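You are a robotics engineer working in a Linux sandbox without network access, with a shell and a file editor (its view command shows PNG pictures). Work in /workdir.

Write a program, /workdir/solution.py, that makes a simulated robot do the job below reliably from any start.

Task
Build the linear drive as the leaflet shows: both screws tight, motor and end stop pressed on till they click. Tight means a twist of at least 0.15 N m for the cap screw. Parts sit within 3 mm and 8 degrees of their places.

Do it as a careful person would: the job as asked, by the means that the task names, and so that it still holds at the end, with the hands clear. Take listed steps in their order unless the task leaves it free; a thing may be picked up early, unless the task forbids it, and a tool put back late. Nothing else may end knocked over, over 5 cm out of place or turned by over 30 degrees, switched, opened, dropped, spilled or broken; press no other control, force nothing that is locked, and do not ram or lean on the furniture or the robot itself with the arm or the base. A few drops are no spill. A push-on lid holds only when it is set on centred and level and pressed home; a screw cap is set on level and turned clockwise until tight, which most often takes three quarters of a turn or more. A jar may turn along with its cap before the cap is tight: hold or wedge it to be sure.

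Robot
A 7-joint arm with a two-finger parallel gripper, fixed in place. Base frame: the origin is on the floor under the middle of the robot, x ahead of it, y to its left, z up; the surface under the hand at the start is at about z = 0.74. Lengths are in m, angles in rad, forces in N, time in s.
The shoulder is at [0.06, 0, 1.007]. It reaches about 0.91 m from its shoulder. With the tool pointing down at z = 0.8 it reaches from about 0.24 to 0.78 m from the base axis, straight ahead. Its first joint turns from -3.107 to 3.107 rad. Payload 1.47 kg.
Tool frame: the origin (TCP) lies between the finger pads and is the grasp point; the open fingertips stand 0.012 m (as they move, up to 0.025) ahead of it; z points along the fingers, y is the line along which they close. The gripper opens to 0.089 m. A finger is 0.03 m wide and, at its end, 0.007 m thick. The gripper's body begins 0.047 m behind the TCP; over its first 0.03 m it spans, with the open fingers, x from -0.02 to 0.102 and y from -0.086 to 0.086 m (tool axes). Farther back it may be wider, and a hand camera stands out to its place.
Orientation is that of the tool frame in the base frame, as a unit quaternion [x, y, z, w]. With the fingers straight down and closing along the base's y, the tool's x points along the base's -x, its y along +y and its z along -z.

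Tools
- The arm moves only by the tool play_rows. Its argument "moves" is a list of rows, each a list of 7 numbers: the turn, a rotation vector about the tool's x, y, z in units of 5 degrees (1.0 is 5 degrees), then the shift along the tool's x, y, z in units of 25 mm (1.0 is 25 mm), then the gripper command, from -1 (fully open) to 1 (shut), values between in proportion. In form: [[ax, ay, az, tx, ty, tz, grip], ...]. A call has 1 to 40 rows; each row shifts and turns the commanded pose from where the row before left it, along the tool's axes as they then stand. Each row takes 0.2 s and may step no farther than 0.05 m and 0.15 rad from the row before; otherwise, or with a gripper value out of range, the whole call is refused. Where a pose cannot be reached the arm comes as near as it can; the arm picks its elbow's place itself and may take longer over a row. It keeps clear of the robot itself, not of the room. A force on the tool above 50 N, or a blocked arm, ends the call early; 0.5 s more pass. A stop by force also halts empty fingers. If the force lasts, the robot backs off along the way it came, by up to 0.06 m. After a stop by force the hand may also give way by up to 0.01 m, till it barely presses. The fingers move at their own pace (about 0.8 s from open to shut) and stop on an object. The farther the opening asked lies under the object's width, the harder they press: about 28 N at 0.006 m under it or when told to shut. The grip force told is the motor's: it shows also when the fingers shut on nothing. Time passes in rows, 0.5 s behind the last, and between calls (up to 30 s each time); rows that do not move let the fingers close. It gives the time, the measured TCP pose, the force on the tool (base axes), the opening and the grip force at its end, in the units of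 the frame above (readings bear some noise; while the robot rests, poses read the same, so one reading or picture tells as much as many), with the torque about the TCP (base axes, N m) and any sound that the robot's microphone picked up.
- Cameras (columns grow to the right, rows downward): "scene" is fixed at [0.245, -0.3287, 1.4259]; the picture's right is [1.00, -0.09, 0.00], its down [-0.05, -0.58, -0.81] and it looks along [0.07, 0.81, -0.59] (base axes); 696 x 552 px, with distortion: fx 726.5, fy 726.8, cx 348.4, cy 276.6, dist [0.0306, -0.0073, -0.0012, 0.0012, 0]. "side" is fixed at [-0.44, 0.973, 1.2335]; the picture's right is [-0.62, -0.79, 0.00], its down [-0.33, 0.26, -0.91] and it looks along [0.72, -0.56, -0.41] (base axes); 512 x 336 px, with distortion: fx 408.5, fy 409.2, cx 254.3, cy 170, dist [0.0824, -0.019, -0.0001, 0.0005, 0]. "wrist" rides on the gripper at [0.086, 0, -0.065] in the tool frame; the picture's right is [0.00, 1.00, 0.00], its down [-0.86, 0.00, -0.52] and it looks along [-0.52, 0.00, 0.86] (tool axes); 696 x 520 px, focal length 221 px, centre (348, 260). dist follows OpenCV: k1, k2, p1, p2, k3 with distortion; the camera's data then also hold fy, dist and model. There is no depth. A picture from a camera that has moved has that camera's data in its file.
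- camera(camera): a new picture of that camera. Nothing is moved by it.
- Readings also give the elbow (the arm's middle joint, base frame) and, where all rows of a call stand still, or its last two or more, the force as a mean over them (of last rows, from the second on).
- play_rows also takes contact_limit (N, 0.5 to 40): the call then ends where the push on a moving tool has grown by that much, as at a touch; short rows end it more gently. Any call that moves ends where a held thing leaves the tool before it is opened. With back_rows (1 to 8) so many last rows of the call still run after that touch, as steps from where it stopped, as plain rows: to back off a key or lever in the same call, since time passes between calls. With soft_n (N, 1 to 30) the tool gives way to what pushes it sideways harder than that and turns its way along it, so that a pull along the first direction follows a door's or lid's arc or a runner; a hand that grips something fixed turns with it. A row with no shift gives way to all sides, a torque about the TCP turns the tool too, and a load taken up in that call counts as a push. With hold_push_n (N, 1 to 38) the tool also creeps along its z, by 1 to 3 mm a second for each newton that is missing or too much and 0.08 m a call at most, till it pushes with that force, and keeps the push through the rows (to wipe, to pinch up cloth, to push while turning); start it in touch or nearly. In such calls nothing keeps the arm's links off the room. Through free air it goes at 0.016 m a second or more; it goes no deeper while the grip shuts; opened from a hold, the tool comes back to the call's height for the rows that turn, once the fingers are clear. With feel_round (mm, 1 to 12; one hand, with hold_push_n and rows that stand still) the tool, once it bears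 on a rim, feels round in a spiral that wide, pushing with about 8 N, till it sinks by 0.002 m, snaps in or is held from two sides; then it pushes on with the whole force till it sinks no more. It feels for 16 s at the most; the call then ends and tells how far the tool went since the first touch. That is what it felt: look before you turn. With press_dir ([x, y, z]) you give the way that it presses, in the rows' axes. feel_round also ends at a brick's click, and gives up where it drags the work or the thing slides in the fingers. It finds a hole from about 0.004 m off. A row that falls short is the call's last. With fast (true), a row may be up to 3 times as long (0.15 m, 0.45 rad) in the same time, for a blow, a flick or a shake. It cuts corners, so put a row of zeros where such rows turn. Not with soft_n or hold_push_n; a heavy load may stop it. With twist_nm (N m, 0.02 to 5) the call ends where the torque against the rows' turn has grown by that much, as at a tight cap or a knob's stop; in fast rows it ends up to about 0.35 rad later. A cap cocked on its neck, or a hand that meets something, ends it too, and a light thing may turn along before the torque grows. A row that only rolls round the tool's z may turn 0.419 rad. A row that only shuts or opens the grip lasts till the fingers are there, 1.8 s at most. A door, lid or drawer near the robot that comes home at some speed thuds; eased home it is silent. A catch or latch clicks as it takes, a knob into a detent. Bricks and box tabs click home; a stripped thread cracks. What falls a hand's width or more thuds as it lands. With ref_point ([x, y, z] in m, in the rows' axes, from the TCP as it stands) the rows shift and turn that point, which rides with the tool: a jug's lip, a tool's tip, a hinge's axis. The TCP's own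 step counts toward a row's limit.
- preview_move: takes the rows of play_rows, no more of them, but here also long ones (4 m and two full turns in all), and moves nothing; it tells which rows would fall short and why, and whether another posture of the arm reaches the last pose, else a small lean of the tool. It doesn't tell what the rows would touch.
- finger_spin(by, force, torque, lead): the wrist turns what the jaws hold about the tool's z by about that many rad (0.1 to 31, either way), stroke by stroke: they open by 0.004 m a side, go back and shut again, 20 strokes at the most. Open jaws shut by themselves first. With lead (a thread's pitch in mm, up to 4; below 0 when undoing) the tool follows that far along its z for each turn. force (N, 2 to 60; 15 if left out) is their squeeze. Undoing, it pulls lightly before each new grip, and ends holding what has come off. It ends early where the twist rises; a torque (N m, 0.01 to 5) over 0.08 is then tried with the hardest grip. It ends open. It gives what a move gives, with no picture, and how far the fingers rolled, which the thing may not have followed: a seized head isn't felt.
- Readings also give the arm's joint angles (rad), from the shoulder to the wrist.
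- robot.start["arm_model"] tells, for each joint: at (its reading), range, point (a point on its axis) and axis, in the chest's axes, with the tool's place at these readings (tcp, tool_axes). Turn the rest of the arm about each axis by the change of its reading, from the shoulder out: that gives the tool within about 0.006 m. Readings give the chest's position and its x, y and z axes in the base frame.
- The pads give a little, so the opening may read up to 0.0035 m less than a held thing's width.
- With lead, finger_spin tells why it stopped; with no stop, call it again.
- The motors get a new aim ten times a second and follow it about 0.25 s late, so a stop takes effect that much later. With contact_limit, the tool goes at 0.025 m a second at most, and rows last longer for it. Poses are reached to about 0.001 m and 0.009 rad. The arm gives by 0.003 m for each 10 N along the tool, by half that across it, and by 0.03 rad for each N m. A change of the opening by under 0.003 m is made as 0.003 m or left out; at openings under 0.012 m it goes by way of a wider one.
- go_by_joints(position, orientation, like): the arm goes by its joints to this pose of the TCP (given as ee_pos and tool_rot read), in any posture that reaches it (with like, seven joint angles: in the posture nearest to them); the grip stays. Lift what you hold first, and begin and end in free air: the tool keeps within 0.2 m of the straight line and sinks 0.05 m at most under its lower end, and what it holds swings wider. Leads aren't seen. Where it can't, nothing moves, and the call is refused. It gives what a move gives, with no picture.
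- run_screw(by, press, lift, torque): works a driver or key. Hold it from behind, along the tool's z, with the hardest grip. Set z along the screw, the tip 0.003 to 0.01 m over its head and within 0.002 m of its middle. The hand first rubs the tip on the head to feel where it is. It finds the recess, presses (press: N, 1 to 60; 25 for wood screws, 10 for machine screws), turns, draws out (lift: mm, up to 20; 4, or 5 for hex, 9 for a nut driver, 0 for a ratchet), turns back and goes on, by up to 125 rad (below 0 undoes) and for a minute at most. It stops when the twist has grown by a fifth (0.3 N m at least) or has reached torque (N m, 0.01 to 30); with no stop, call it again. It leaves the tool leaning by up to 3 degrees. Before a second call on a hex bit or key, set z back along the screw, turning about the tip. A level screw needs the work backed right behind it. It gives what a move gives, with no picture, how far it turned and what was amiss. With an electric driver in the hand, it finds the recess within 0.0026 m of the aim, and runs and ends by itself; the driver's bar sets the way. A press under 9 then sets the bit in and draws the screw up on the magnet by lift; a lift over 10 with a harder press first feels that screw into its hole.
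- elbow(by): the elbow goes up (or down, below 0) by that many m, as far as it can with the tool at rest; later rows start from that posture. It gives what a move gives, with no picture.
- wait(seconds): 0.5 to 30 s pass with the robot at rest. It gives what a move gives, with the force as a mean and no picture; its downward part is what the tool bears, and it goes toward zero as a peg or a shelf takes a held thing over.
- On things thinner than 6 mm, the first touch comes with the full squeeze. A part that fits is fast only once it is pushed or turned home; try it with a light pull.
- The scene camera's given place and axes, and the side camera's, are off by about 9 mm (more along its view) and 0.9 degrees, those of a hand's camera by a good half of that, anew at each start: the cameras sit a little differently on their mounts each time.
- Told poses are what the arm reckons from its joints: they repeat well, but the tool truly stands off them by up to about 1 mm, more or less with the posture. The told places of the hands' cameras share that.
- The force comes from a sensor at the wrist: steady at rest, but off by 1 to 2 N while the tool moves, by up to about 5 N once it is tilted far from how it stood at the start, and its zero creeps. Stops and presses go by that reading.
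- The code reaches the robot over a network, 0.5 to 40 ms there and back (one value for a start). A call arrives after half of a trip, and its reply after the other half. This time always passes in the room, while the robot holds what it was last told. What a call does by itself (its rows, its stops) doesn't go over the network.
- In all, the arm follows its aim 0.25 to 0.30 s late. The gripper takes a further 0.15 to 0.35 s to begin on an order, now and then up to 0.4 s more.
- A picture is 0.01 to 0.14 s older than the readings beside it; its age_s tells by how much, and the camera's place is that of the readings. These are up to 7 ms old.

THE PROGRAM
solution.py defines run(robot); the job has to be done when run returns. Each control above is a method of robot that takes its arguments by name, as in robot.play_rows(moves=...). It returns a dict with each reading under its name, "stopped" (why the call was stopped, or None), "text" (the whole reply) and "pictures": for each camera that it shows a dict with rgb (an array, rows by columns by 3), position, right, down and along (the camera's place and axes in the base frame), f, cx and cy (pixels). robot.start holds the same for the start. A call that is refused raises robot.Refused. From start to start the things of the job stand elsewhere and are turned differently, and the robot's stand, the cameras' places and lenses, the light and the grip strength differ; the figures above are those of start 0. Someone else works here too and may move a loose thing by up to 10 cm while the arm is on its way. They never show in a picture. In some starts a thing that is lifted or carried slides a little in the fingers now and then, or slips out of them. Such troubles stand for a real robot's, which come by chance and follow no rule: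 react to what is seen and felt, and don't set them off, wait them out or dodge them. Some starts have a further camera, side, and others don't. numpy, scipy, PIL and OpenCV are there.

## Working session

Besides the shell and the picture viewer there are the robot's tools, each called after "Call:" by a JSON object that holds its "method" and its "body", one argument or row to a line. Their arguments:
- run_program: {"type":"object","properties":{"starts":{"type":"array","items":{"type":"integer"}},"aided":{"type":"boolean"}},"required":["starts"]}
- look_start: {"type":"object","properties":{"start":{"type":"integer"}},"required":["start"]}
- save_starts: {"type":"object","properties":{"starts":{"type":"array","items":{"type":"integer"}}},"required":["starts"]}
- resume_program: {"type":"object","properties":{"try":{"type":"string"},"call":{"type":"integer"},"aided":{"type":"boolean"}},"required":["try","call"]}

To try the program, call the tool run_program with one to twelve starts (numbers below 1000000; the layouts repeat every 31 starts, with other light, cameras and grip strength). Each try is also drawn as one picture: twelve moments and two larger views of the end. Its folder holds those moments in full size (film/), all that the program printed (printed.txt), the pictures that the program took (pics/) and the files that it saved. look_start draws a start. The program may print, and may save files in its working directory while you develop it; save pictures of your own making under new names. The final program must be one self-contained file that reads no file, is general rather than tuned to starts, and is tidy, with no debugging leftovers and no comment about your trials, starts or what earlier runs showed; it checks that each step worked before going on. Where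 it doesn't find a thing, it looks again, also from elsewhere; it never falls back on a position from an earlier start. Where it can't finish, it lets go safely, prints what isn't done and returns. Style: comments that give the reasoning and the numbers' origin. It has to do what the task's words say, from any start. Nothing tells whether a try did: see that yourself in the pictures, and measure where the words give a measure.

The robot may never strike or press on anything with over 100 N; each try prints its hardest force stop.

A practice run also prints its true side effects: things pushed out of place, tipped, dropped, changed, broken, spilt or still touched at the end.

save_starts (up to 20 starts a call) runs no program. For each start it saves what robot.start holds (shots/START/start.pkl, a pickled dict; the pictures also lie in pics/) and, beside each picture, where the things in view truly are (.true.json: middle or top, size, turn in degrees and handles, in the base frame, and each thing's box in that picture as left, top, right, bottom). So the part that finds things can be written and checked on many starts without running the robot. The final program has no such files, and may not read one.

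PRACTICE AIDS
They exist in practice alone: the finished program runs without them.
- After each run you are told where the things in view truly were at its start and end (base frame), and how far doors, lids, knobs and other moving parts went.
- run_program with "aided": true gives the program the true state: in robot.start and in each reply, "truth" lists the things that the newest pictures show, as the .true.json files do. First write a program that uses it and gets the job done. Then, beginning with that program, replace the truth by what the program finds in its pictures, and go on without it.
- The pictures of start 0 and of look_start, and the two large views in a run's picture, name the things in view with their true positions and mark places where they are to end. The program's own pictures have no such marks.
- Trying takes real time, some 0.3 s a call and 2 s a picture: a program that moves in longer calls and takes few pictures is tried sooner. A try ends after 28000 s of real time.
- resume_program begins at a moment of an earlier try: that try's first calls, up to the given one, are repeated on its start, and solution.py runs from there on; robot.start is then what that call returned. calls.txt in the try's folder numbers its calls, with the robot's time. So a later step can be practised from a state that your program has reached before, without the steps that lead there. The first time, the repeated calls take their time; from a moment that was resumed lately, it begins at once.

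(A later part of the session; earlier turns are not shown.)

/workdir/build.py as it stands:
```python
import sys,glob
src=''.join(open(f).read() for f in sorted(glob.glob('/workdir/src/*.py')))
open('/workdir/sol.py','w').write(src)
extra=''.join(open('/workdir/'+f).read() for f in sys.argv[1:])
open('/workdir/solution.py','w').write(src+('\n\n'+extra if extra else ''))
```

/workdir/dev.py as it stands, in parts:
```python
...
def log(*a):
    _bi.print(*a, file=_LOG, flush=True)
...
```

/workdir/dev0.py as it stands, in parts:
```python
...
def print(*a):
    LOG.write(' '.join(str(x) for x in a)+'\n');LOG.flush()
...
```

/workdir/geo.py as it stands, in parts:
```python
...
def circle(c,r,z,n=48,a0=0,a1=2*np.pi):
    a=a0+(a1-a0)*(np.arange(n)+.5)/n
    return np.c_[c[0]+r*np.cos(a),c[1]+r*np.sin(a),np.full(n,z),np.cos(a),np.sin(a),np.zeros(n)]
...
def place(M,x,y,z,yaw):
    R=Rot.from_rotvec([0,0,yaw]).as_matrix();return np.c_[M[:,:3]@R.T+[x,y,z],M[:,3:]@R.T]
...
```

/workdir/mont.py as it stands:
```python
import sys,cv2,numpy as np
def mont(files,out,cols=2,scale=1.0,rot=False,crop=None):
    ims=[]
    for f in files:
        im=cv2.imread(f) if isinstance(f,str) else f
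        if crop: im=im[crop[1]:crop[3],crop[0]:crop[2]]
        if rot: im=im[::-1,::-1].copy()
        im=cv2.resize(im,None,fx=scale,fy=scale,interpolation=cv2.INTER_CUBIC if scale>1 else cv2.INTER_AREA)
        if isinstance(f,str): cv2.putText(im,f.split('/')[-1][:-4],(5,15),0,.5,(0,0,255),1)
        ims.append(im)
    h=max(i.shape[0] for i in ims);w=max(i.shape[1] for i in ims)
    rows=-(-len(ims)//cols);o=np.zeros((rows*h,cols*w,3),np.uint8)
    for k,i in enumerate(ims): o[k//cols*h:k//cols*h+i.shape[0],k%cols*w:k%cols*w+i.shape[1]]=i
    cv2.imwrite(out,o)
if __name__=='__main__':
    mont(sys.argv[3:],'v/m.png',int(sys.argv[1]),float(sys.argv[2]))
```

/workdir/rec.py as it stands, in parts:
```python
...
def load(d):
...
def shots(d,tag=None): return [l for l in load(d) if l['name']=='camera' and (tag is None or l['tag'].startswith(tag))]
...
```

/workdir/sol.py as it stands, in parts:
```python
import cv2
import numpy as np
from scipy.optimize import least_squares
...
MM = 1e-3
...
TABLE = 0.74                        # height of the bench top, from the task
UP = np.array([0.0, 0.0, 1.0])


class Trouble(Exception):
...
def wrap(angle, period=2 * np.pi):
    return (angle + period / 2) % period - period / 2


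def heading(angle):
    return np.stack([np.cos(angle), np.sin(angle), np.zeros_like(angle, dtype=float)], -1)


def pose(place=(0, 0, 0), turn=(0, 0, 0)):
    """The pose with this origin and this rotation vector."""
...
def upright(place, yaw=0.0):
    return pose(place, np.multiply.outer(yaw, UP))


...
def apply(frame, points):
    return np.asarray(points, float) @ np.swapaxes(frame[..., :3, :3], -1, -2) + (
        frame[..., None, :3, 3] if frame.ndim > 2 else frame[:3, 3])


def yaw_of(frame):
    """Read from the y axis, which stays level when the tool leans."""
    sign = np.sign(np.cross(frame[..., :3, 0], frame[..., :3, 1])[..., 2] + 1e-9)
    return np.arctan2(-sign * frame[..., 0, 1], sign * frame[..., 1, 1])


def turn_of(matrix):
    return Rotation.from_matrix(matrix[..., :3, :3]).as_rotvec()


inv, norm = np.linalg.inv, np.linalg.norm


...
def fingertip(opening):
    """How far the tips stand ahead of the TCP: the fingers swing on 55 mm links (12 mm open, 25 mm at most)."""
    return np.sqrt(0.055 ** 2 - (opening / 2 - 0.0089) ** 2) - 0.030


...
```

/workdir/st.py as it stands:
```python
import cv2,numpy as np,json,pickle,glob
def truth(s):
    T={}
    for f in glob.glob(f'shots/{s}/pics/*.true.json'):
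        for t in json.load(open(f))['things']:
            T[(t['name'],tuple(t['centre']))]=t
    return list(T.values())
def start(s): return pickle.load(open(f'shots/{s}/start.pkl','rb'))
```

View /workdir/v/m.png

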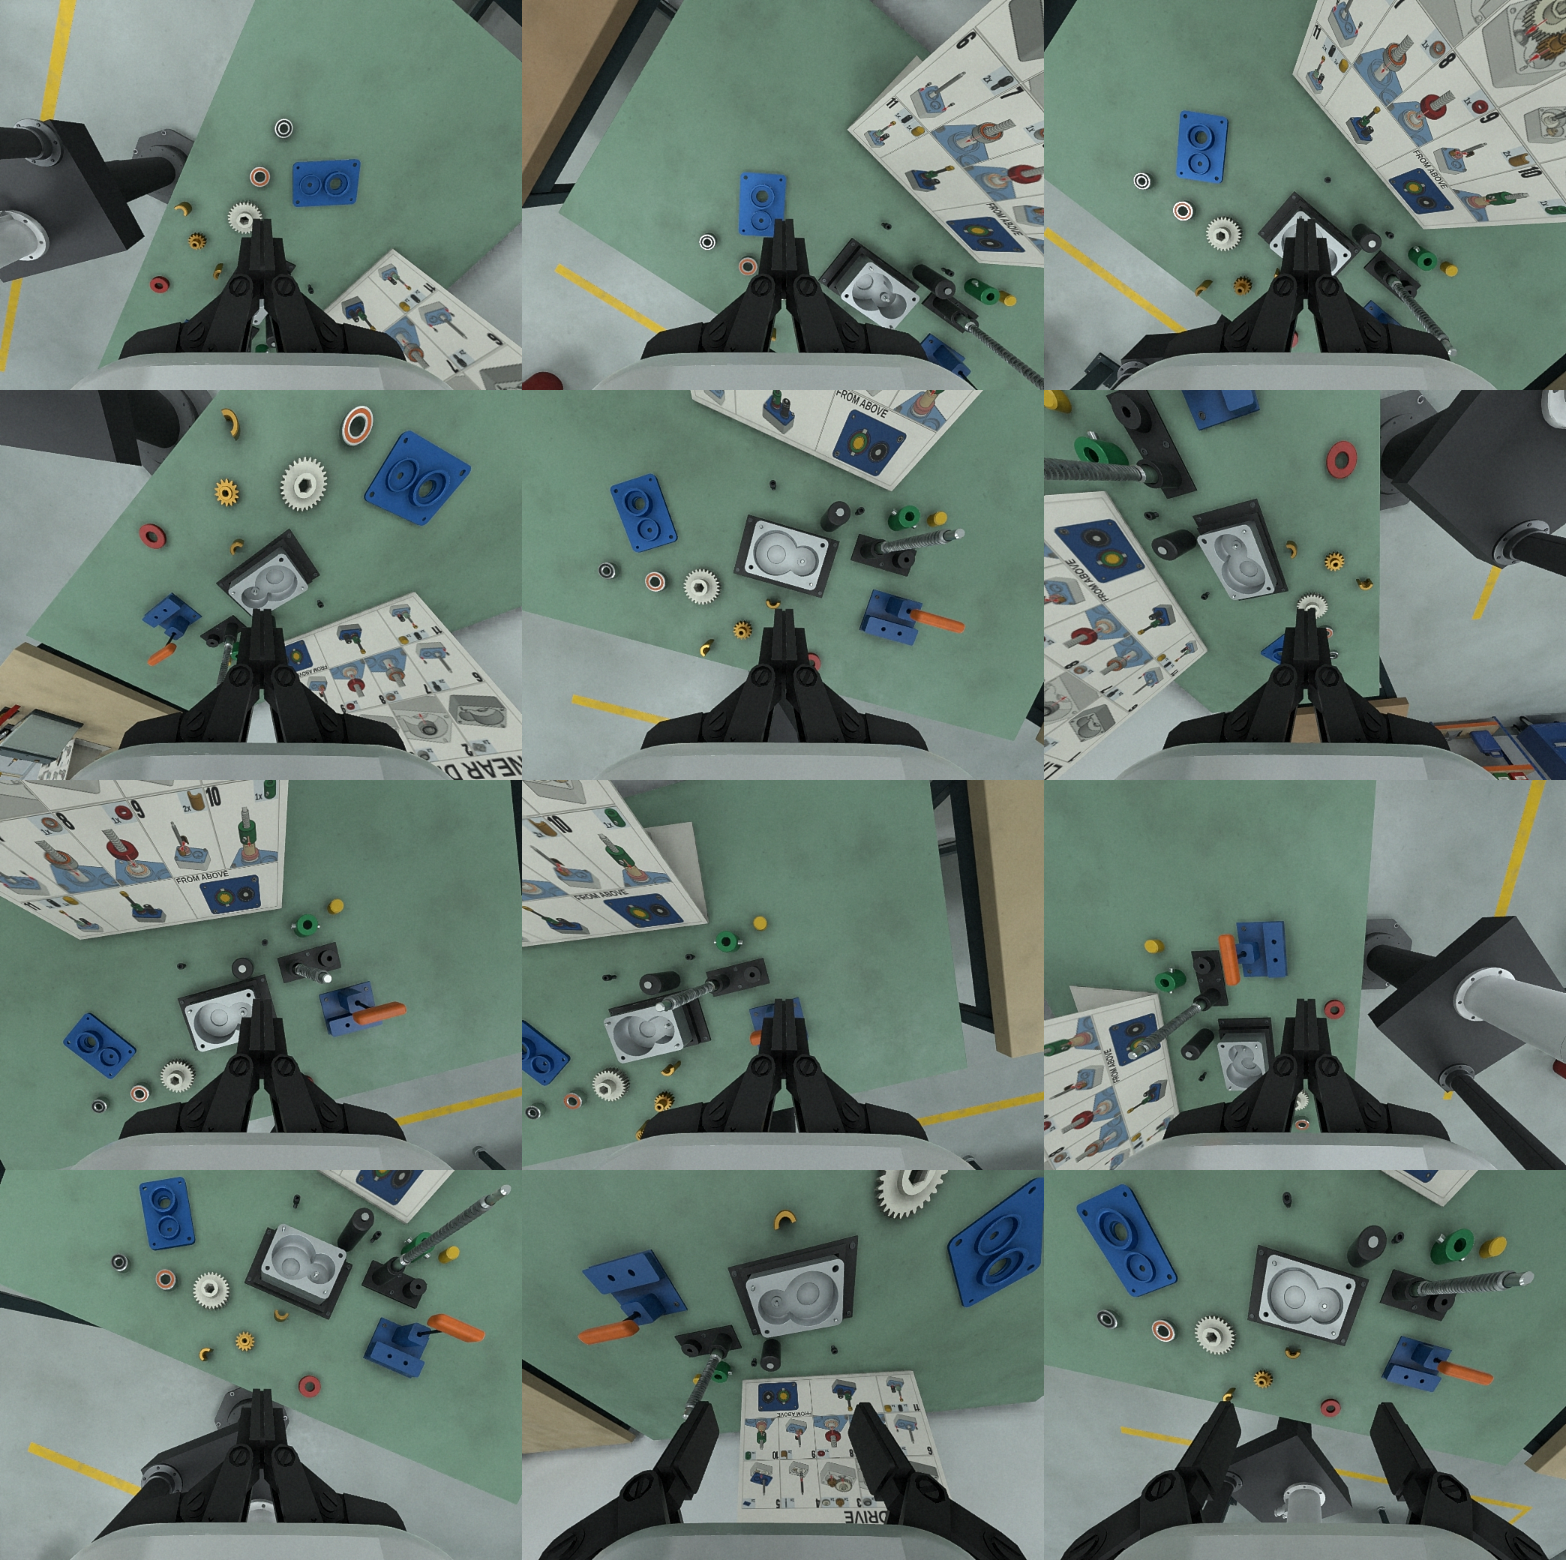

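```bash
cd /workdir && python - <<'E'
import pickle,cv2,numpy as np
L=pickle.load(open('geo.pkl','rb'))
print([(i,l['tag']) for i,l in enumerate(L)]); print(L[0].keys(),L[0]['rd'].keys())
import st
s=st.start(0);print(s['arm_model'])
from geo import proj
T={t['name']:t for t in st.truth(0)}
names=dict(key='tee handled hex key',spindle='short threaded spindle',motor='black motor',nut='bronze half nut',screw='cap screw')
ims=[]
for l in L:
    if l['tag'] in('key','spindle','motor'):
        ims.append(l['pic']['rgb'][...,::-1])
import mont
mont.mont(ims,'v/m.png',3,.75)
E
```

```text
[(0, 'housing'), (1, 'housing'), (2, 'housing'), (3, 'housing'), (4, 'housing'), (5, 'housing'), (6, 'housing'), (7, 'black'), (8, 'black'), (9, 'black'), (10, 'orange'), (11, 'orange'), (12, 'orange'), (13, 'gear'), (14, 'gear'), (15, 'gear'), (16, 'pinion'), (17, 'pinion'), (18, 'pinion'), (19, 'nut'), (20, 'nut'), (21, 'nut'), (22, 'ring'), (23, 'ring'), (24, 'ring'), (25, 'cover'), (26, 'cover'), (27, 'cover'), (28, 'screw'), (29, 'screw'), (30, 'motor'), (31, 'motor'), (32, 'key'), (33, 'key'), (34, 'key'), (35, 'spindle'), (36, 'spindle'), (37, 'spindle'), (38, 'spindle'), (39, 'hand'), (40, 'hand'), (41, 'hand')]
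dict_keys(['tag', 'cam', 'pic', 'rd']) dict_keys(['stopped', 'text', 'time_s', 'ee_pos', 'tool_rot', 'ft_force', 'mean force', 'ft_torque', 'gripper_width', 'finger_force', 'joint angles', 'elbow', "joints allow a turn about the tool's z of", 'chest position', 'chest axes', 'truth'])
{'at': [1.18124, -0.42028, -0.0171, 2.30942, -0.00716, 1.25262, -1.97362], 'range': [[-3.05433, 3.05433], [-2.02458, 2.05949], [-3.05433, 3.05433], [-0.05236, 3.15905], [-3.05433, 3.05433], [-1.65806, 3.10669], [-3.05433, 3.05433]], 'point': [[0.06, 0.0, 0.0], [0.06, 0.0, 0.0], [0.0146, -0.1106, 0.2675], [0.0336, -0.0666, 0.2889], [0.1712, 0.2548, 0.2553], [0.1712, 0.2548, 0.2553], [0.201, 0.3246, 0.1583]], 'axis': [[0.0, 0.0, 1.0], [-0.9251, 0.3798, 0.0], [-0.1549, -0.3774, 0.913], [-0.919, 0.3942, 0.007], [0.3723, 0.8737, -0.3131], [-0.9199, 0.3921, 0.0003], [-0.0003, -0.0002, -1.0]], 'slides': [False, False, False, False, False, False, False], 'tcp': [0.2009, 0.3246, 0.0085], 'tool_axes': [[-1.0, 0.0001, 0.0003], [0.0001, 1.0, -0.0002], [-0.0003, -0.0002, -1.0]]}
```

View /workdir/v/m.png

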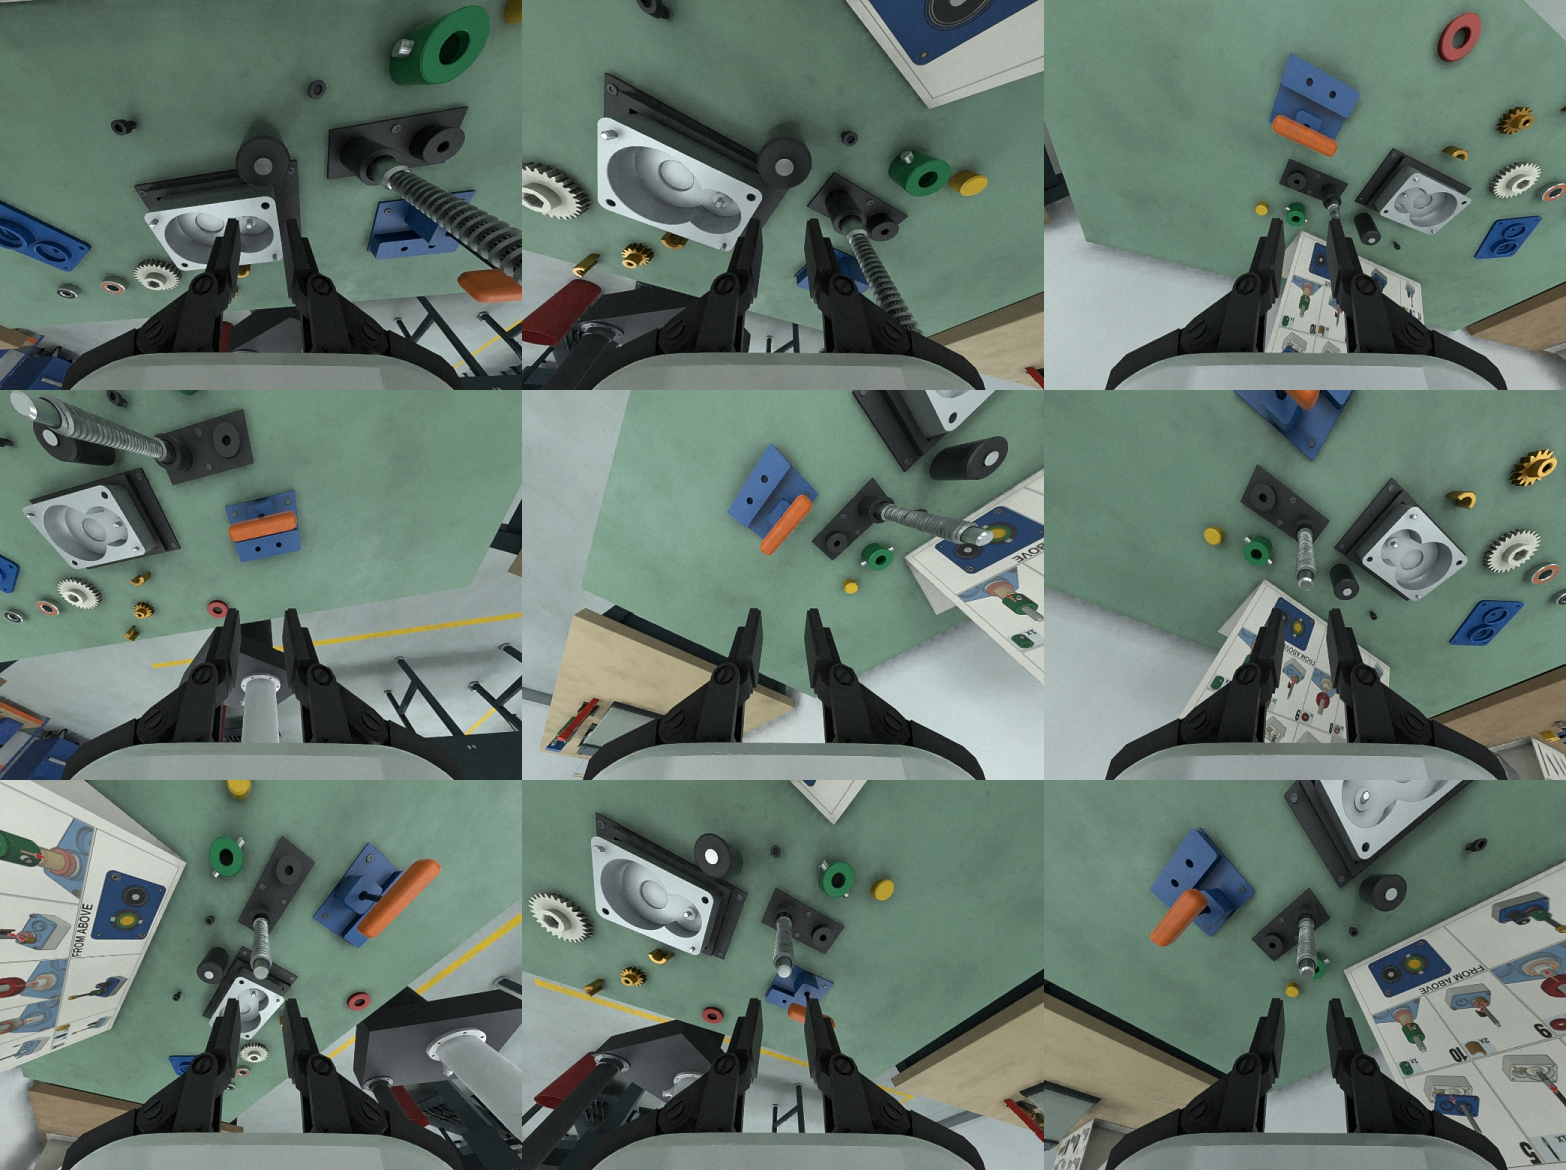

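```bash
cd /workdir && cat > src/c_shapes.py <<'E'


# ---------------------------------------------------------------- shapes, in mm, measured on the parts

class Solid:
    """A prism between two heights; flat is the signed distance to its outline. With no paint it is a hole."""

    def __init__(self, flat, low, high, paint, x=0, y=0, z=0, turn=(0, 0, 0)):
        self.flat, self.low, self.high, self.paint = flat, low, high, paint
        self.frame = pose((x, y, z), turn)
        rays, reach = heading(np.linspace(0, 2 * np.pi, 1441))[:, :2], np.zeros(1441)
        for step in 256 * 0.5 ** np.arange(17):
            reach += step * (flat(*(rays.T * (reach + step))) < 0)
        self.outline = rays * reach[:, None]
        self.arc = np.r_[0, np.cumsum(norm(np.diff(self.outline, axis=0), axis=1))]

    def distance(self, points):
        x, y, z = ((points - self.frame[:3, 3]) @ self.frame[:3, :3]).T
        side, end = self.flat(x, y), np.maximum(self.low - z, z - self.high)
        return np.hypot(np.maximum(side, 0), np.maximum(end, 0)) + np.minimum(np.maximum(side, end), 0)

    def ring(self, height, gap):
        """Points round the outline at one height, about gap apart, and the outline's direction there."""
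        count = max(int(self.arc[-1] / gap), 12)
        along = (np.arange(count) + 0.5) / count * self.arc[-1]
        ahead, behind = (apply(self.frame, np.c_[np.interp(s, self.arc, self.outline[:, 0]),
                                                 np.interp(s, self.arc, self.outline[:, 1]), np.full(count, height)])
                         for s in (along + 0.05, along - 0.05))
        return (ahead + behind) / 2, unit(ahead - behind)


def rod(radius, *rest, **place):
    return Solid(lambda x, y: np.hypot(x, y) - radius, *rest, **place)


def slab(half_x, half_y, *rest, corner=0.0, **place):
    def flat(x, y):
        x, y = abs(x) - half_x + corner, abs(y) - half_y + corner
        return np.hypot(np.maximum(x, 0), np.maximum(y, 0)) + np.minimum(np.maximum(x, y), 0) - corner
    return Solid(flat, *rest, **place)


def hexagon(half_width, *rest):
    return Solid(lambda x, y: np.hypot(x, y) * np.cos(wrap(np.arctan2(y, x), np.pi / 3)) - half_width, *rest)


def toothed(teeth, *rest):
    """A gear of module 2.5 with a tooth on its x axis: the tips stand a module above the pitch circle."""
    def flat(x, y):
        off = abs(wrap(np.arctan2(y, x) * teeth)) / np.pi
        return np.hypot(x, y) - 1.25 * teeth - np.clip((0.45 - off) * 11, -3.1, 2.5)
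    return Solid(flat, *rest)


class Shape:
    """Solids added and cut in their order. It looks the same when turned by period about its z (0: by any angle)."""

    def __init__(self, *solids, period=0.0):
        self.solids, self.period = solids, period
        filled = [s for s in solids if s.paint]
        self.hulls = [np.vstack([s.ring(h, 12)[0] for h in (s.low, s.high)]) * MM for s in filled]
        self.low, self.high = np.vstack(self.hulls).min(0), np.vstack(self.hulls).max(0)
        self.middle, self.size = (self.low + self.high) / 2, (self.high - self.low).max()
        self.gap = np.sqrt(self.size / MM) / 3                  # some hundred edge points, whatever the size

    def distance(self, points):
        total = np.full(len(points), np.inf)
        for solid in self.solids:
            here = solid.distance(points / MM) * MM
            total = np.minimum(total, here) if solid.paint else np.maximum(total, -here)
        return total

    def paint(self, points):
        names = np.full(len(points), self.solids[0].paint, object)
        for solid in self.solids:
            if solid.paint:
                names[solid.distance(points / MM) < 0.1] = solid.paint
        return names

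    @functools.cached_property
    def rims(self):
        """Points on the sharp edges, and the edges' directions."""
        points, along = map(np.vstack, zip(*[s.ring(h, self.gap) for s in self.solids for h in (s.low, s.high)]))
        keep = abs(self.distance(points * MM)) < 0.005 * MM
        return points[keep] * MM, along[keep]

    def edges(self, eye):
        """The rims, and the lines where a wall turns away from an eye at this place."""
        found = [self.rims]
        for solid in self.solids:
            if solid.paint and solid.high - solid.low > 3 * self.gap:
                foot, along = solid.ring(solid.low, 0.3)
                axis = solid.frame[:3, 2]
                facing = (np.cross(along, axis) * (eye / MM - foot)).sum(1) > 0
                rise = np.arange(self.gap, solid.high - solid.low - self.gap / 2, self.gap)
                points = (foot[facing != np.roll(facing, 1), None] + rise[:, None] * axis).reshape(-1, 3) * MM
                points = points[abs(self.distance(points)) < 0.05 * MM]
                found.append((points, np.tile(axis, (len(points), 1))))
        return tuple(map(np.vstack, zip(*found)))

    @functools.cache
    def skin(self, gap, out=0.0):
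        """Points about gap apart on the surface, or that far out from it."""
        spans = [np.arange(a - out - gap / 3, b + out + gap, gap) for a, b in zip(self.low, self.high)]
        points = np.stack(np.meshgrid(*spans), -1).reshape(-1, 3)
        points = points[abs(self.distance(points) - out) < 0.6 * gap]
        for _ in range(3):
            here = self.distance(points)
            slope = np.stack([self.distance(points + 1e-5 * axis) - here for axis in np.eye(3)], 1)
            points = points - unit(slope) * (here - out)[:, None]
        return points[abs(self.distance(points) - out) < 0.1 * MM]


def bearing(radius, height, seal_out, seal_in, bore, seal):
    return Shape(rod(radius, 0, height, "steel"), rod(seal_out, 0, height, seal), rod(seal_in, 0, height, "steel"),
                 rod(bore, 0, height, None))


ALONG_X, ALONG_Y = (0, np.pi / 2, 0), (np.pi / 2, 0, 0)
SPINDLE_AXIS, PINION_AXIS = -20.0, 32.5             # on the housing's x; the gears' pitch radii add up to 52.5
SCREW_HOLES, DOWELS = [(57.3, 36.9), (-57.3, -36.9)], [(-57.3, 36.9), (57.3, -36.9)]
SHAPES = {
    "nest": Shape(slab(96.5, 61.5, 0, 5, "dark"), slab(80, 61, 5, 20, "dark"), slab(69, 49, 5, 20, None),
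                  period=np.pi),
    "housing": Shape(slab(68, 48, 0, 41.5, "light", corner=8), rod(41.1, 11, 41.5, None, SPINDLE_AXIS),
                     rod(28.05, 11, 41.5, None, 32.7), *[rod(4.1, 20, 41.5, None, *at) for at in SCREW_HOLES],
                     rod(18, 6, 11, None, SPINDLE_AXIS), rod(9, 11, 17, "light", PINION_AXIS),
                     rod(4, 17, 27, "steel", PINION_AXIS), *[rod(3, 41.5, 49.8, "steel", *at) for at in DOWELS],
                     period=2 * np.pi),
    "spindle stand": Shape(slab(62.5, 27.5, 0, 5, "dark", 35), rod(18, 5, 45, "dark"), rod(15.5, 5, 20, "dark", 70),
                           rod(10.5, 5, 45, None), period=2 * np.pi),
    "key stand": Shape(slab(55.5, 45.3, 0, 6, "blue", 0, -22.7), slab(16, 16, 6, 45, "blue"),
                       slab(51, 16.5, 6, 22, "blue", 0, -51.5), rod(4.5, 4, 45, None),
                       *[rod(4.5, 6, 22, None, x, -52) for x in (-17, 17)], period=2 * np.pi),
    "black bearing": bearing(17.5, 11, 14.65, 10.4, 7.5, "dark"),
    "orange bearing": bearing(21, 12, 18, 13.2, 10, "orange"),
    "gear": Shape(toothed(28, 0, 12, "light"), rod(17, 12, 23, "light"), hexagon(8.8, 0, 23, None), period=np.pi),
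    "pinion": Shape(toothed(14, 0, 12, "brass"), rod(9.8, 12, 24, "brass"), rod(4.1, 0, 24, None), period=np.pi / 7),
    "spindle": Shape(rod(8, 0, 165, "steel"), rod(10, 33, 60, "steel"), rod(6, 165, 180, "steel")),
    "cover": Shape(slab(68, 48, 0, 5, "blue", corner=8), rod(26, 5, 16, "blue", SPINDLE_AXIS),
                   rod(22.5, 5, 11.8, "blue", PINION_AXIS), rod(21.3, 9, 16, None, SPINDLE_AXIS),
                   rod(13, 0, 9, None, SPINDLE_AXIS), rod(19, 5, 11.8, None, PINION_AXIS),
                   *[rod(4.2, 0, 5, None, *at) for at in SCREW_HOLES], *[rod(3.1, 0, 5, None, *at) for at in DOWELS],
                   period=2 * np.pi),
    "screw": Shape(rod(4, 0, 13, "dark"), rod(6.5, 13, 21, "dark")),
    "key": Shape(slab(9, 9, -38, 38, "orange", z=99, turn=ALONG_X, corner=6), rod(3.2, 0, 90, "dark"), period=np.pi),
    "ring": Shape(rod(23, 0, 10, "red"), rod(10.5, 0, 10, None)),
    "half nut": Shape(rod(15, 0, 26, "brass"), rod(8.5, 0, 26, None), slab(8, 16, 0, 26, None, -8), period=2 * np.pi),
    "carriage": Shape(rod(20, 0, 34, "green"), *[rod(4, *span, "steel", z=17, turn=ALONG_Y)
                                                 for span in ((-28, -20), (20, 28))],
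                      rod(15.4, 0, 26, None), rod(9, 26, 34, None), period=np.pi),
    "motor": Shape(rod(18.5, 15, 75, "dark"), rod(4, 0, 15, "steel"), rod(6, 75, 76, "steel")),
    "end stop": Shape(rod(13, 0, 18, "yellow"), rod(6, 0, 13, None)),
}


@functools.cache
def hand_shape(opening):
    """The hand in the tool's frame at an opening in whole mm: body, camera, and each finger with its links."""
    half, tip = opening / 2, fingertip(opening * MM) / MM
    link = np.array([half + 12, tip - 42]), np.array([np.interp(opening, [0, 40, 89], [43, 58, 74]), -60])
    solids = [slab(24.5, 51, -90, -47, "light", 3.5, corner=12), slab(37.5, 51, -160, -85, "light", corner=30),
              slab(12, 16, -125, -88, "dark", -45),
              slab(12, 13, -24, 0, "dark", 85.5, 0, -77.7, turn=(0, -0.55, 0)),
              slab(8, 10, -56, 0, "dark", 80, 0, -95, turn=(0, 0.94, 0))]
    for side in (-1, 1):
        (y, z), (dy, dz) = link[0], link[1] - link[0]
        solids += [slab(15.5, 3.5, tip - 9, tip, "dark", 0, side * (half + 3.5)),
                   slab(15.5, 6.5, tip - 42, tip - 9, "dark", 0, side * (half + 6.5)),
                   slab(9, 11, -4, np.hypot(dy, dz) + 8, "dark", 0, side * y, z,
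                        turn=(-side * np.arctan2(dy, dz), 0, 0))]
    return Shape(*solids)


class Thing:
    def __init__(self, name, where, shape=None):
        self.name, self.pose, self.shape = name, where, shape or SHAPES[name]

    @property
    def middle(self):
        return apply(self.pose, self.shape.middle)


def distance(things, points, limit):
    """From each point to the nearest of the things, up to a limit; below 0 inside one."""
    total = np.full(len(points), limit)
    for thing in things:
        local = apply(inv(thing.pose), points)
        near = ((local > thing.shape.low - limit) & (local < thing.shape.high + limit)).all(1)
        if near.any():
            total[near] = np.minimum(total[near], thing.shape.distance(local[near]))
    return total
E
python - <<'E'
import re
s=open('/workdir/src/a_base.py').read()
s=s.replace("import cv2\n","import functools\n\nimport cv2\n")
s=s.replace("inv, norm = np.linalg.inv, np.linalg.norm\n","""def unit(vectors):
    return vectors / (norm(vectors, axis=-1, keepdims=True) + 1e-12)
""").replace("UP = np.array([0.0, 0.0, 1.0])\n","UP = np.array([0.0, 0.0, 1.0])\ninv, norm = np.linalg.inv, np.linalg.norm\n")
s=s.replace('''    """Read from the y axis, which stays level when the tool leans."""
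    sign = np.sign(np.cross(frame[..., :3, 0], frame[..., :3, 1])[..., 2] + 1e-9)
    return np.arctan2(-sign * frame[..., 0, 1], sign * frame[..., 1, 1])
''','''    return np.arctan2(frame[..., 1, 0], frame[..., 0, 0])
''')
open('/workdir/src/a_base.py','w').write(s)
E
cat > src/d_vision.py <<'E'


# ---------------------------------------------------------------- pictures

# The hand camera in the tool's frame, from the task. Its true mount differs and is measured on the housing.
MOUNT = pose((0.086, 0, -0.065), turn_of(np.array([[0, -0.8557, -0.5174], [1, 0, 0], [0, -0.5174, 0.8557]])))
# Colours as logarithms against the green bench, which takes out the light's colour and the exposure:
# red over green, blue over green, brightness.
COLOURS = {"bench": (0, 0, 0), "shade": (0.02, 0.02, -0.35), "light": (0.17, 0.11, 0.2), "dark": (0.17, 0.13, -0.85),
           "grey": (0.17, 0.13, -0.3), "blue": (-0.4, 0.6, -0.55), "green": (-0.5, -0.22, -0.3),
           "red": (0.96, 0.07, -0.67), "orange": (0.7, -0.22, -0.2), "yellow": (0.36, -0.85, 0.12),
           "brass": (0.42, -0.48, -0.3)}
# What each paint may look like: bare metal mirrors its surroundings, and paint in the shade is darker.
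LOOKS = {"steel": ("light", "grey", "dark"), "light": ("light", "grey"), "dark": ("dark",),
         "brass": ("brass", "yellow"), "orange": ("orange", "red")}


class Shot:
    """A picture with the pose of its camera (x right, y down, z along), which is carrier times mount."""

    def __init__(self, picture, carrier, mount, hand=()):
        self.carrier, self.mount, self.hand = carrier, mount, list(hand)
        self.focal, self.centre = picture["f"], np.array([picture["cx"], picture["cy"]])
        self.image = cv2.GaussianBlur(picture["rgb"].astype(np.float32), (0, 0), 0.6)
        self.bounds = np.array(self.image.shape[1::-1]) - 1

    @property
    def camera(self):
        return self.carrier @ self.mount

    def project(self, points, camera=None):
        local = apply(inv(self.camera if camera is None else camera), points)
        return local[..., :2] / np.maximum(local[..., 2:], 5 * MM) * self.focal + self.centre

    def mask(self, things):
        """The pixels that these things cover."""
        covered = np.zeros(self.image.shape[:2], np.uint8)
        for thing in things:
            for hull in thing.shape.hulls:
                points = apply(thing.pose, hull)
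                points = points[apply(inv(self.camera), points)[:, 2] > 8 * MM]
                if len(points):
                    cv2.fillConvexPoly(covered, cv2.convexHull(np.int32(self.project(points).round())), 1)
        return covered > 0

    @functools.cached_property
    def labels(self):
        """For each pixel the number of the nearest of the COLOURS."""
        red, green, blue = np.log(self.image + 8).transpose(2, 0, 1)
        colour = np.stack([red - green, blue - green, green], -1)
        greenness = -colour[..., 0] - colour[..., 1]
        bench = colour[(greenness > 0.2) & (greenness < 0.6)]
        colour = (colour - np.median(bench if len(bench) else colour.reshape(-1, 3), 0)) * [1, 1, 0.25]
        known = np.array(list(COLOURS.values())) * [1, 1, 0.25]
        return np.argmax(colour @ known.T - (known ** 2).sum(1) / 2, -1).astype(np.uint8)

    def sees(self, points, things):
        """Which of the points lie in the picture with nothing before them."""
        pixels = self.project(points)
        seen = ((pixels > 6) & (pixels < self.bounds - 6)).all(1)
        steps = 0.003 * 1.12 ** np.arange(50)                    # shares of the way to the camera, fine at first
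        sight = points[seen, None] + steps[:, None] * (self.camera[:3, 3] - points[seen, None])
        sight = sight.reshape(-1, 3)
        hidden = (distance(things, sight, MM) < -0.02 * MM) | (distance(self.hand, sight, 2 * MM) < MM)
        seen[seen] = ~hidden.reshape(-1, len(steps)).any(1)
        return seen

    def slopes(self, pixels, normals, offsets):
        """How sharply the colour changes across each edge point, at these offsets along its normal."""
        spots = pixels[:, None] + offsets[:, None] * normals[:, None]
        change = 0
        for along in (-0.8, 0.0, 0.8):
            for across in (-0.6, 0.6):
                where = np.float32(spots + (across * normals + along * normals[:, ::-1] * [1, -1])[:, None])
                change = change + np.sign(across) * cv2.remap(self.image, where, None, cv2.INTER_CUBIC)
        return norm(change, axis=2) / 3


class Edges:
    """The edge points of a thing that one shot shows, and where in the picture they are found."""

    def __init__(self, shot, thing, others):
        self.shot = shot
        points, along = thing.shape.edges(apply(inv(thing.pose), shot.camera[:3, 3]))
        seen = shot.sees(apply(thing.pose, points), [thing, *others])
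        self.points, self.along = points[seen], along[seen]

    def lay(self, where):
        pixels = self.shot.project(apply(where, self.points))
        along = self.shot.project(apply(where, self.points + 0.1 * MM * self.along)) - pixels
        return pixels, unit(along)[:, ::-1] * [1, -1]

    def measure(self, where, reach):
        """Look for the sharpest change within reach pixels across each point; near ones are preferred."""
        pixels, self.normals = self.lay(where)
        offsets = np.arange(-reach, reach + 0.01, 0.25)
        slopes = self.shot.slopes(pixels, self.normals, offsets)
        tops = (slopes[:, 1:-1] >= slopes[:, :-2]) & (slopes[:, 1:-1] >= slopes[:, 2:])
        best = np.argmax(tops * slopes[:, 1:-1] * np.exp(-(offsets[1:-1] / reach) ** 2), 1)
        rows = np.arange(len(best))
        before, top, after = (slopes[rows, best + k] for k in range(3))
        self.offsets = offsets[best + 1] + 0.125 * (before - after) / np.minimum(before - 2 * top + after, -1e-3)
        self.weights = tops[rows, best] * np.clip((top - 5) / 15, 0, 1)      # grain alone gives slopes up to 5
        self.found = pixels + np.clip(self.offsets, -reach, reach)[:, None] * self.normals

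    def misses(self, where, mount=None):
        camera = None if mount is None else self.shot.carrier @ mount
        return ((self.shot.project(apply(where, self.points), camera) - self.found) * self.normals).sum(1) * self.weights

    def scores(self, places):
        """For a stack of poses, how much edge of the right direction lies under the points."""
        pixels = np.float32(self.shot.project(apply(places, self.points)))
        normals = np.float32(self.lay(places[len(places) // 2])[1])
        ahead, behind = (cv2.remap(self.shot.image, pixels + k * normals, None, cv2.INTER_LINEAR) for k in (1, -1))
        return np.tanh(norm(ahead - behind, axis=2) / 40).sum(1)


def grid(*spans):
    return np.stack(np.meshgrid(*spans, indexing="ij"), -1).reshape(-1, len(spans))


def fit(thing, shots, others=(), slide=0.0, turn=0.0, free=(1, 1, 0, 0, 0, 1), axes=np.eye(4)):
    """Move a thing till its edges lie on the pictures' edges. Tells the share of them that do, and their number.

    First it is tried on a grid, up to slide and turn away. free names the shifts and turns, about axes, to adjust.
    """
    pivot = pose(thing.middle, turn_of(axes))
    free = np.array(free, bool)

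    def moved(by):
        return pivot @ pose(by[..., :3], by[..., 3:]) @ inv(pivot) @ start

    def edges():
        return [e for e in (Edges(shot, thing, others) for shot in shots) if len(e.points) > 5]

    start = thing.pose
    seen = edges()
    if seen and slide:
        pixel = min(norm(e.shot.camera[:3, 3] - thing.middle) / e.shot.focal for e in seen)
        shifts = np.linspace(-slide, slide, 2 * int(np.ceil(slide / pixel / 1.2)) + 1)
        tries = []
        for angle in np.linspace(-turn, turn, 2 * int(np.ceil(turn * thing.shape.size / pixel / 3)) + 1):
            places = moved(grid(*[shifts if f else [0] for f in free[:3]], [0], [0], [angle]))
            score = sum(e.scores(places) for e in seen)
            tries.append((score.max(), places[score.argmax()]))
        thing.pose = start = max(tries, key=lambda pair: pair[0])[1]
        seen = edges()
    if not seen:
        return 0.0, 0

    def misses(values):
        by[free] = values * np.repeat([MM, 2 * MM / thing.shape.size], 3)[free]
        where = moved(by)
        return np.concatenate([e.misses(where) for e in seen] + [values / 10])

    by, values = np.zeros(6), np.zeros(free.sum())
    for reach in (2.5, 2, 1.5, 1.5):
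        for e in seen:
            e.measure(thing.pose, reach)
        values = least_squares(misses, values, loss="cauchy", f_scale=reach / 4, max_nfev=8).x
        misses(values)
        thing.pose = moved(by)
    on_edge = np.concatenate([e.weights * (abs(e.offsets) < 0.8) for e in seen])
    return on_edge.mean(), len(on_edge)
E
cat > vz.py <<'E'
import numpy as np,cv2,pickle,rec,mont,st
from sol import *
np.set_printoptions(precision=3,suppress=True,linewidth=200)
NAMES={'small black ball bearing':'black bearing','white gear wheel':'gear','brass pinion':'pinion','short threaded spindle':'spindle','blue housing cover':'cover','large orange ball bearing':'orange bearing','red buffer ring':'ring','bronze half nut':'half nut','green nut carriage':'carriage','cap screw':'screw','yellow end stop':'end stop','black motor':'motor','gear housing':'housing','tee handled hex key':'key'}
def true_things(T):
    out=[]
    for t in T:
        n=NAMES.get(t['name'])
        if not n: continue
        p=upright([*t['centre'][:2],t['foot_top_z'][0]],np.radians(t['yaw']))
        if n=='half nut': p=p@pose([-.0075,0,0])
        out.append(Thing(n,p));out[-1].t=t
    return out
def mkshot(p,rd,mount=MOUNT):
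    R=np.c_[p['right'],p['down'],p['along']]@MOUNT[:3,:3].T
    c=pose(rd['ee_pos'],turn_of(R))
    return Shot(p,c,mount,[Thing('hand',c,hand_shape(round(rd['gripper_width']*1000)))])
def survey(s,mount=MOUNT,tag=None,run='021'): return [mkshot(rec.pic(l),l['last'],mount) for l in rec.shots(f'{run}_start{s}',tag)]
def oldmount(s):
    c=np.load(f'cal{s}.npy');return pose([.0862,0,-.0644],turn_of(MOUNT))@pose(c[:3],c[3:])
def geoshots(mount): 
    out=[]
    for l in pickle.load(open('geo.pkl','rb')): s=mkshot(l['pic'],l['rd'],mount);s.tag=l['tag'];out.append(s)
    return out
def overlay(shot,things,others=(),focus=None,size=400,half=None,dots=True):
    f=focus or things[0]
    c=shot.project(f.middle);h=half or np.abs(shot.project(apply(f.pose,np.vstack(f.shape.hulls)))-c).max()*1.2+3
    k=size/(2*h);A=np.array([[k,0,size/2-k*c[0]],[0,k,size/2-k*c[1]]])
    im=cv2.warpAffine(np.uint8(np.clip(255*(shot.image[...,::-1]/255)**.7,0,255)),A,(size,size),flags=cv2.INTER_CUBIC)
    if dots:
      for t in things:
        e=Edges(shot,t,[o for o in list(others)+list(things) if o is not t])
        for u in e.lay(t.pose)[0]@A[:,:2].T+A[:,2]: cv2.circle(im,(round(u[0]*4),round(u[1]*4)),4,(255,0,255),-1,cv2.LINE_AA,2)
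    return im
def best(shots,t,n,others=()):
    sc=[]
    for s in shots:
        e=Edges(s,t,others);p=s.project(t.middle)
        sc.append(len(e.points)/max(norm(s.camera[:3,3]-t.middle),.12)**1.5*(((p>25)&(p<s.bounds-25)).all()))
    return [shots[i] for i in np.argsort(sc)[::-1][:n]]
E
python build.py && cat > t1.py <<'E'
from vz import *
import time,sys
G=geoshots(oldmount(0));TT=true_things(st.truth(0))
H=[t for t in TT if t.name=='housing'][0]
print(fit(H,G[:7],slide=.002),H.pose[:3,3],np.degrees(yaw_of(H.pose)))
TT+=[Thing('nest',H.pose@pose([0,0,-.005])),Thing('spindle stand',H.pose@pose([.16,.06,-.005])),Thing('key stand',H.pose@pose([.255,-.035,-.005]))]
ims=[]
for t in TT:
    if t.name not in sys.argv[1].split(','): continue
    o=[x for x in TT if x is not t];S=best(G,t,4,o);p0=t.pose;t0=time.time()
    r=fit(t,S,o,.003,.1 if t.shape.period else 0,free=(1,1,0,0,0,t.shape.period>0))
    print(t.name,r,(t.pose-p0)[:3,3]*1e3,np.degrees(yaw_of(t.pose)-yaw_of(p0)),time.time()-t0)
    ims+=[overlay(s,[t],o) for s in S]
mont.mont(ims,'v/m.png',4)
E
python t1.py "housing,nest,spindle stand,key stand"
```

```text
(np.float64(0.6843099792889531), 3224) [0.339 0.481 0.745] -44.98672101835829
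housing (np.float64(0.6899234817179563), 1873) [-0.035 -0.042  0.   ] 0.022466943483319762 0.5256283283233643
nest (np.float64(0.35272937336105237), 887) [ 0.64   2.542 -0.   ] -0.08823641758862821 0.3444244861602783
spindle stand (np.float64(0.6038384701638524), 945) [-0.289  0.338  0.   ] 0.06568187738125401 0.22474884986877441
key stand (np.float64(0.4864904776034968), 1554) [0.848 1.131 0.   ] -0.2094758044566817 0.33464646339416504
```

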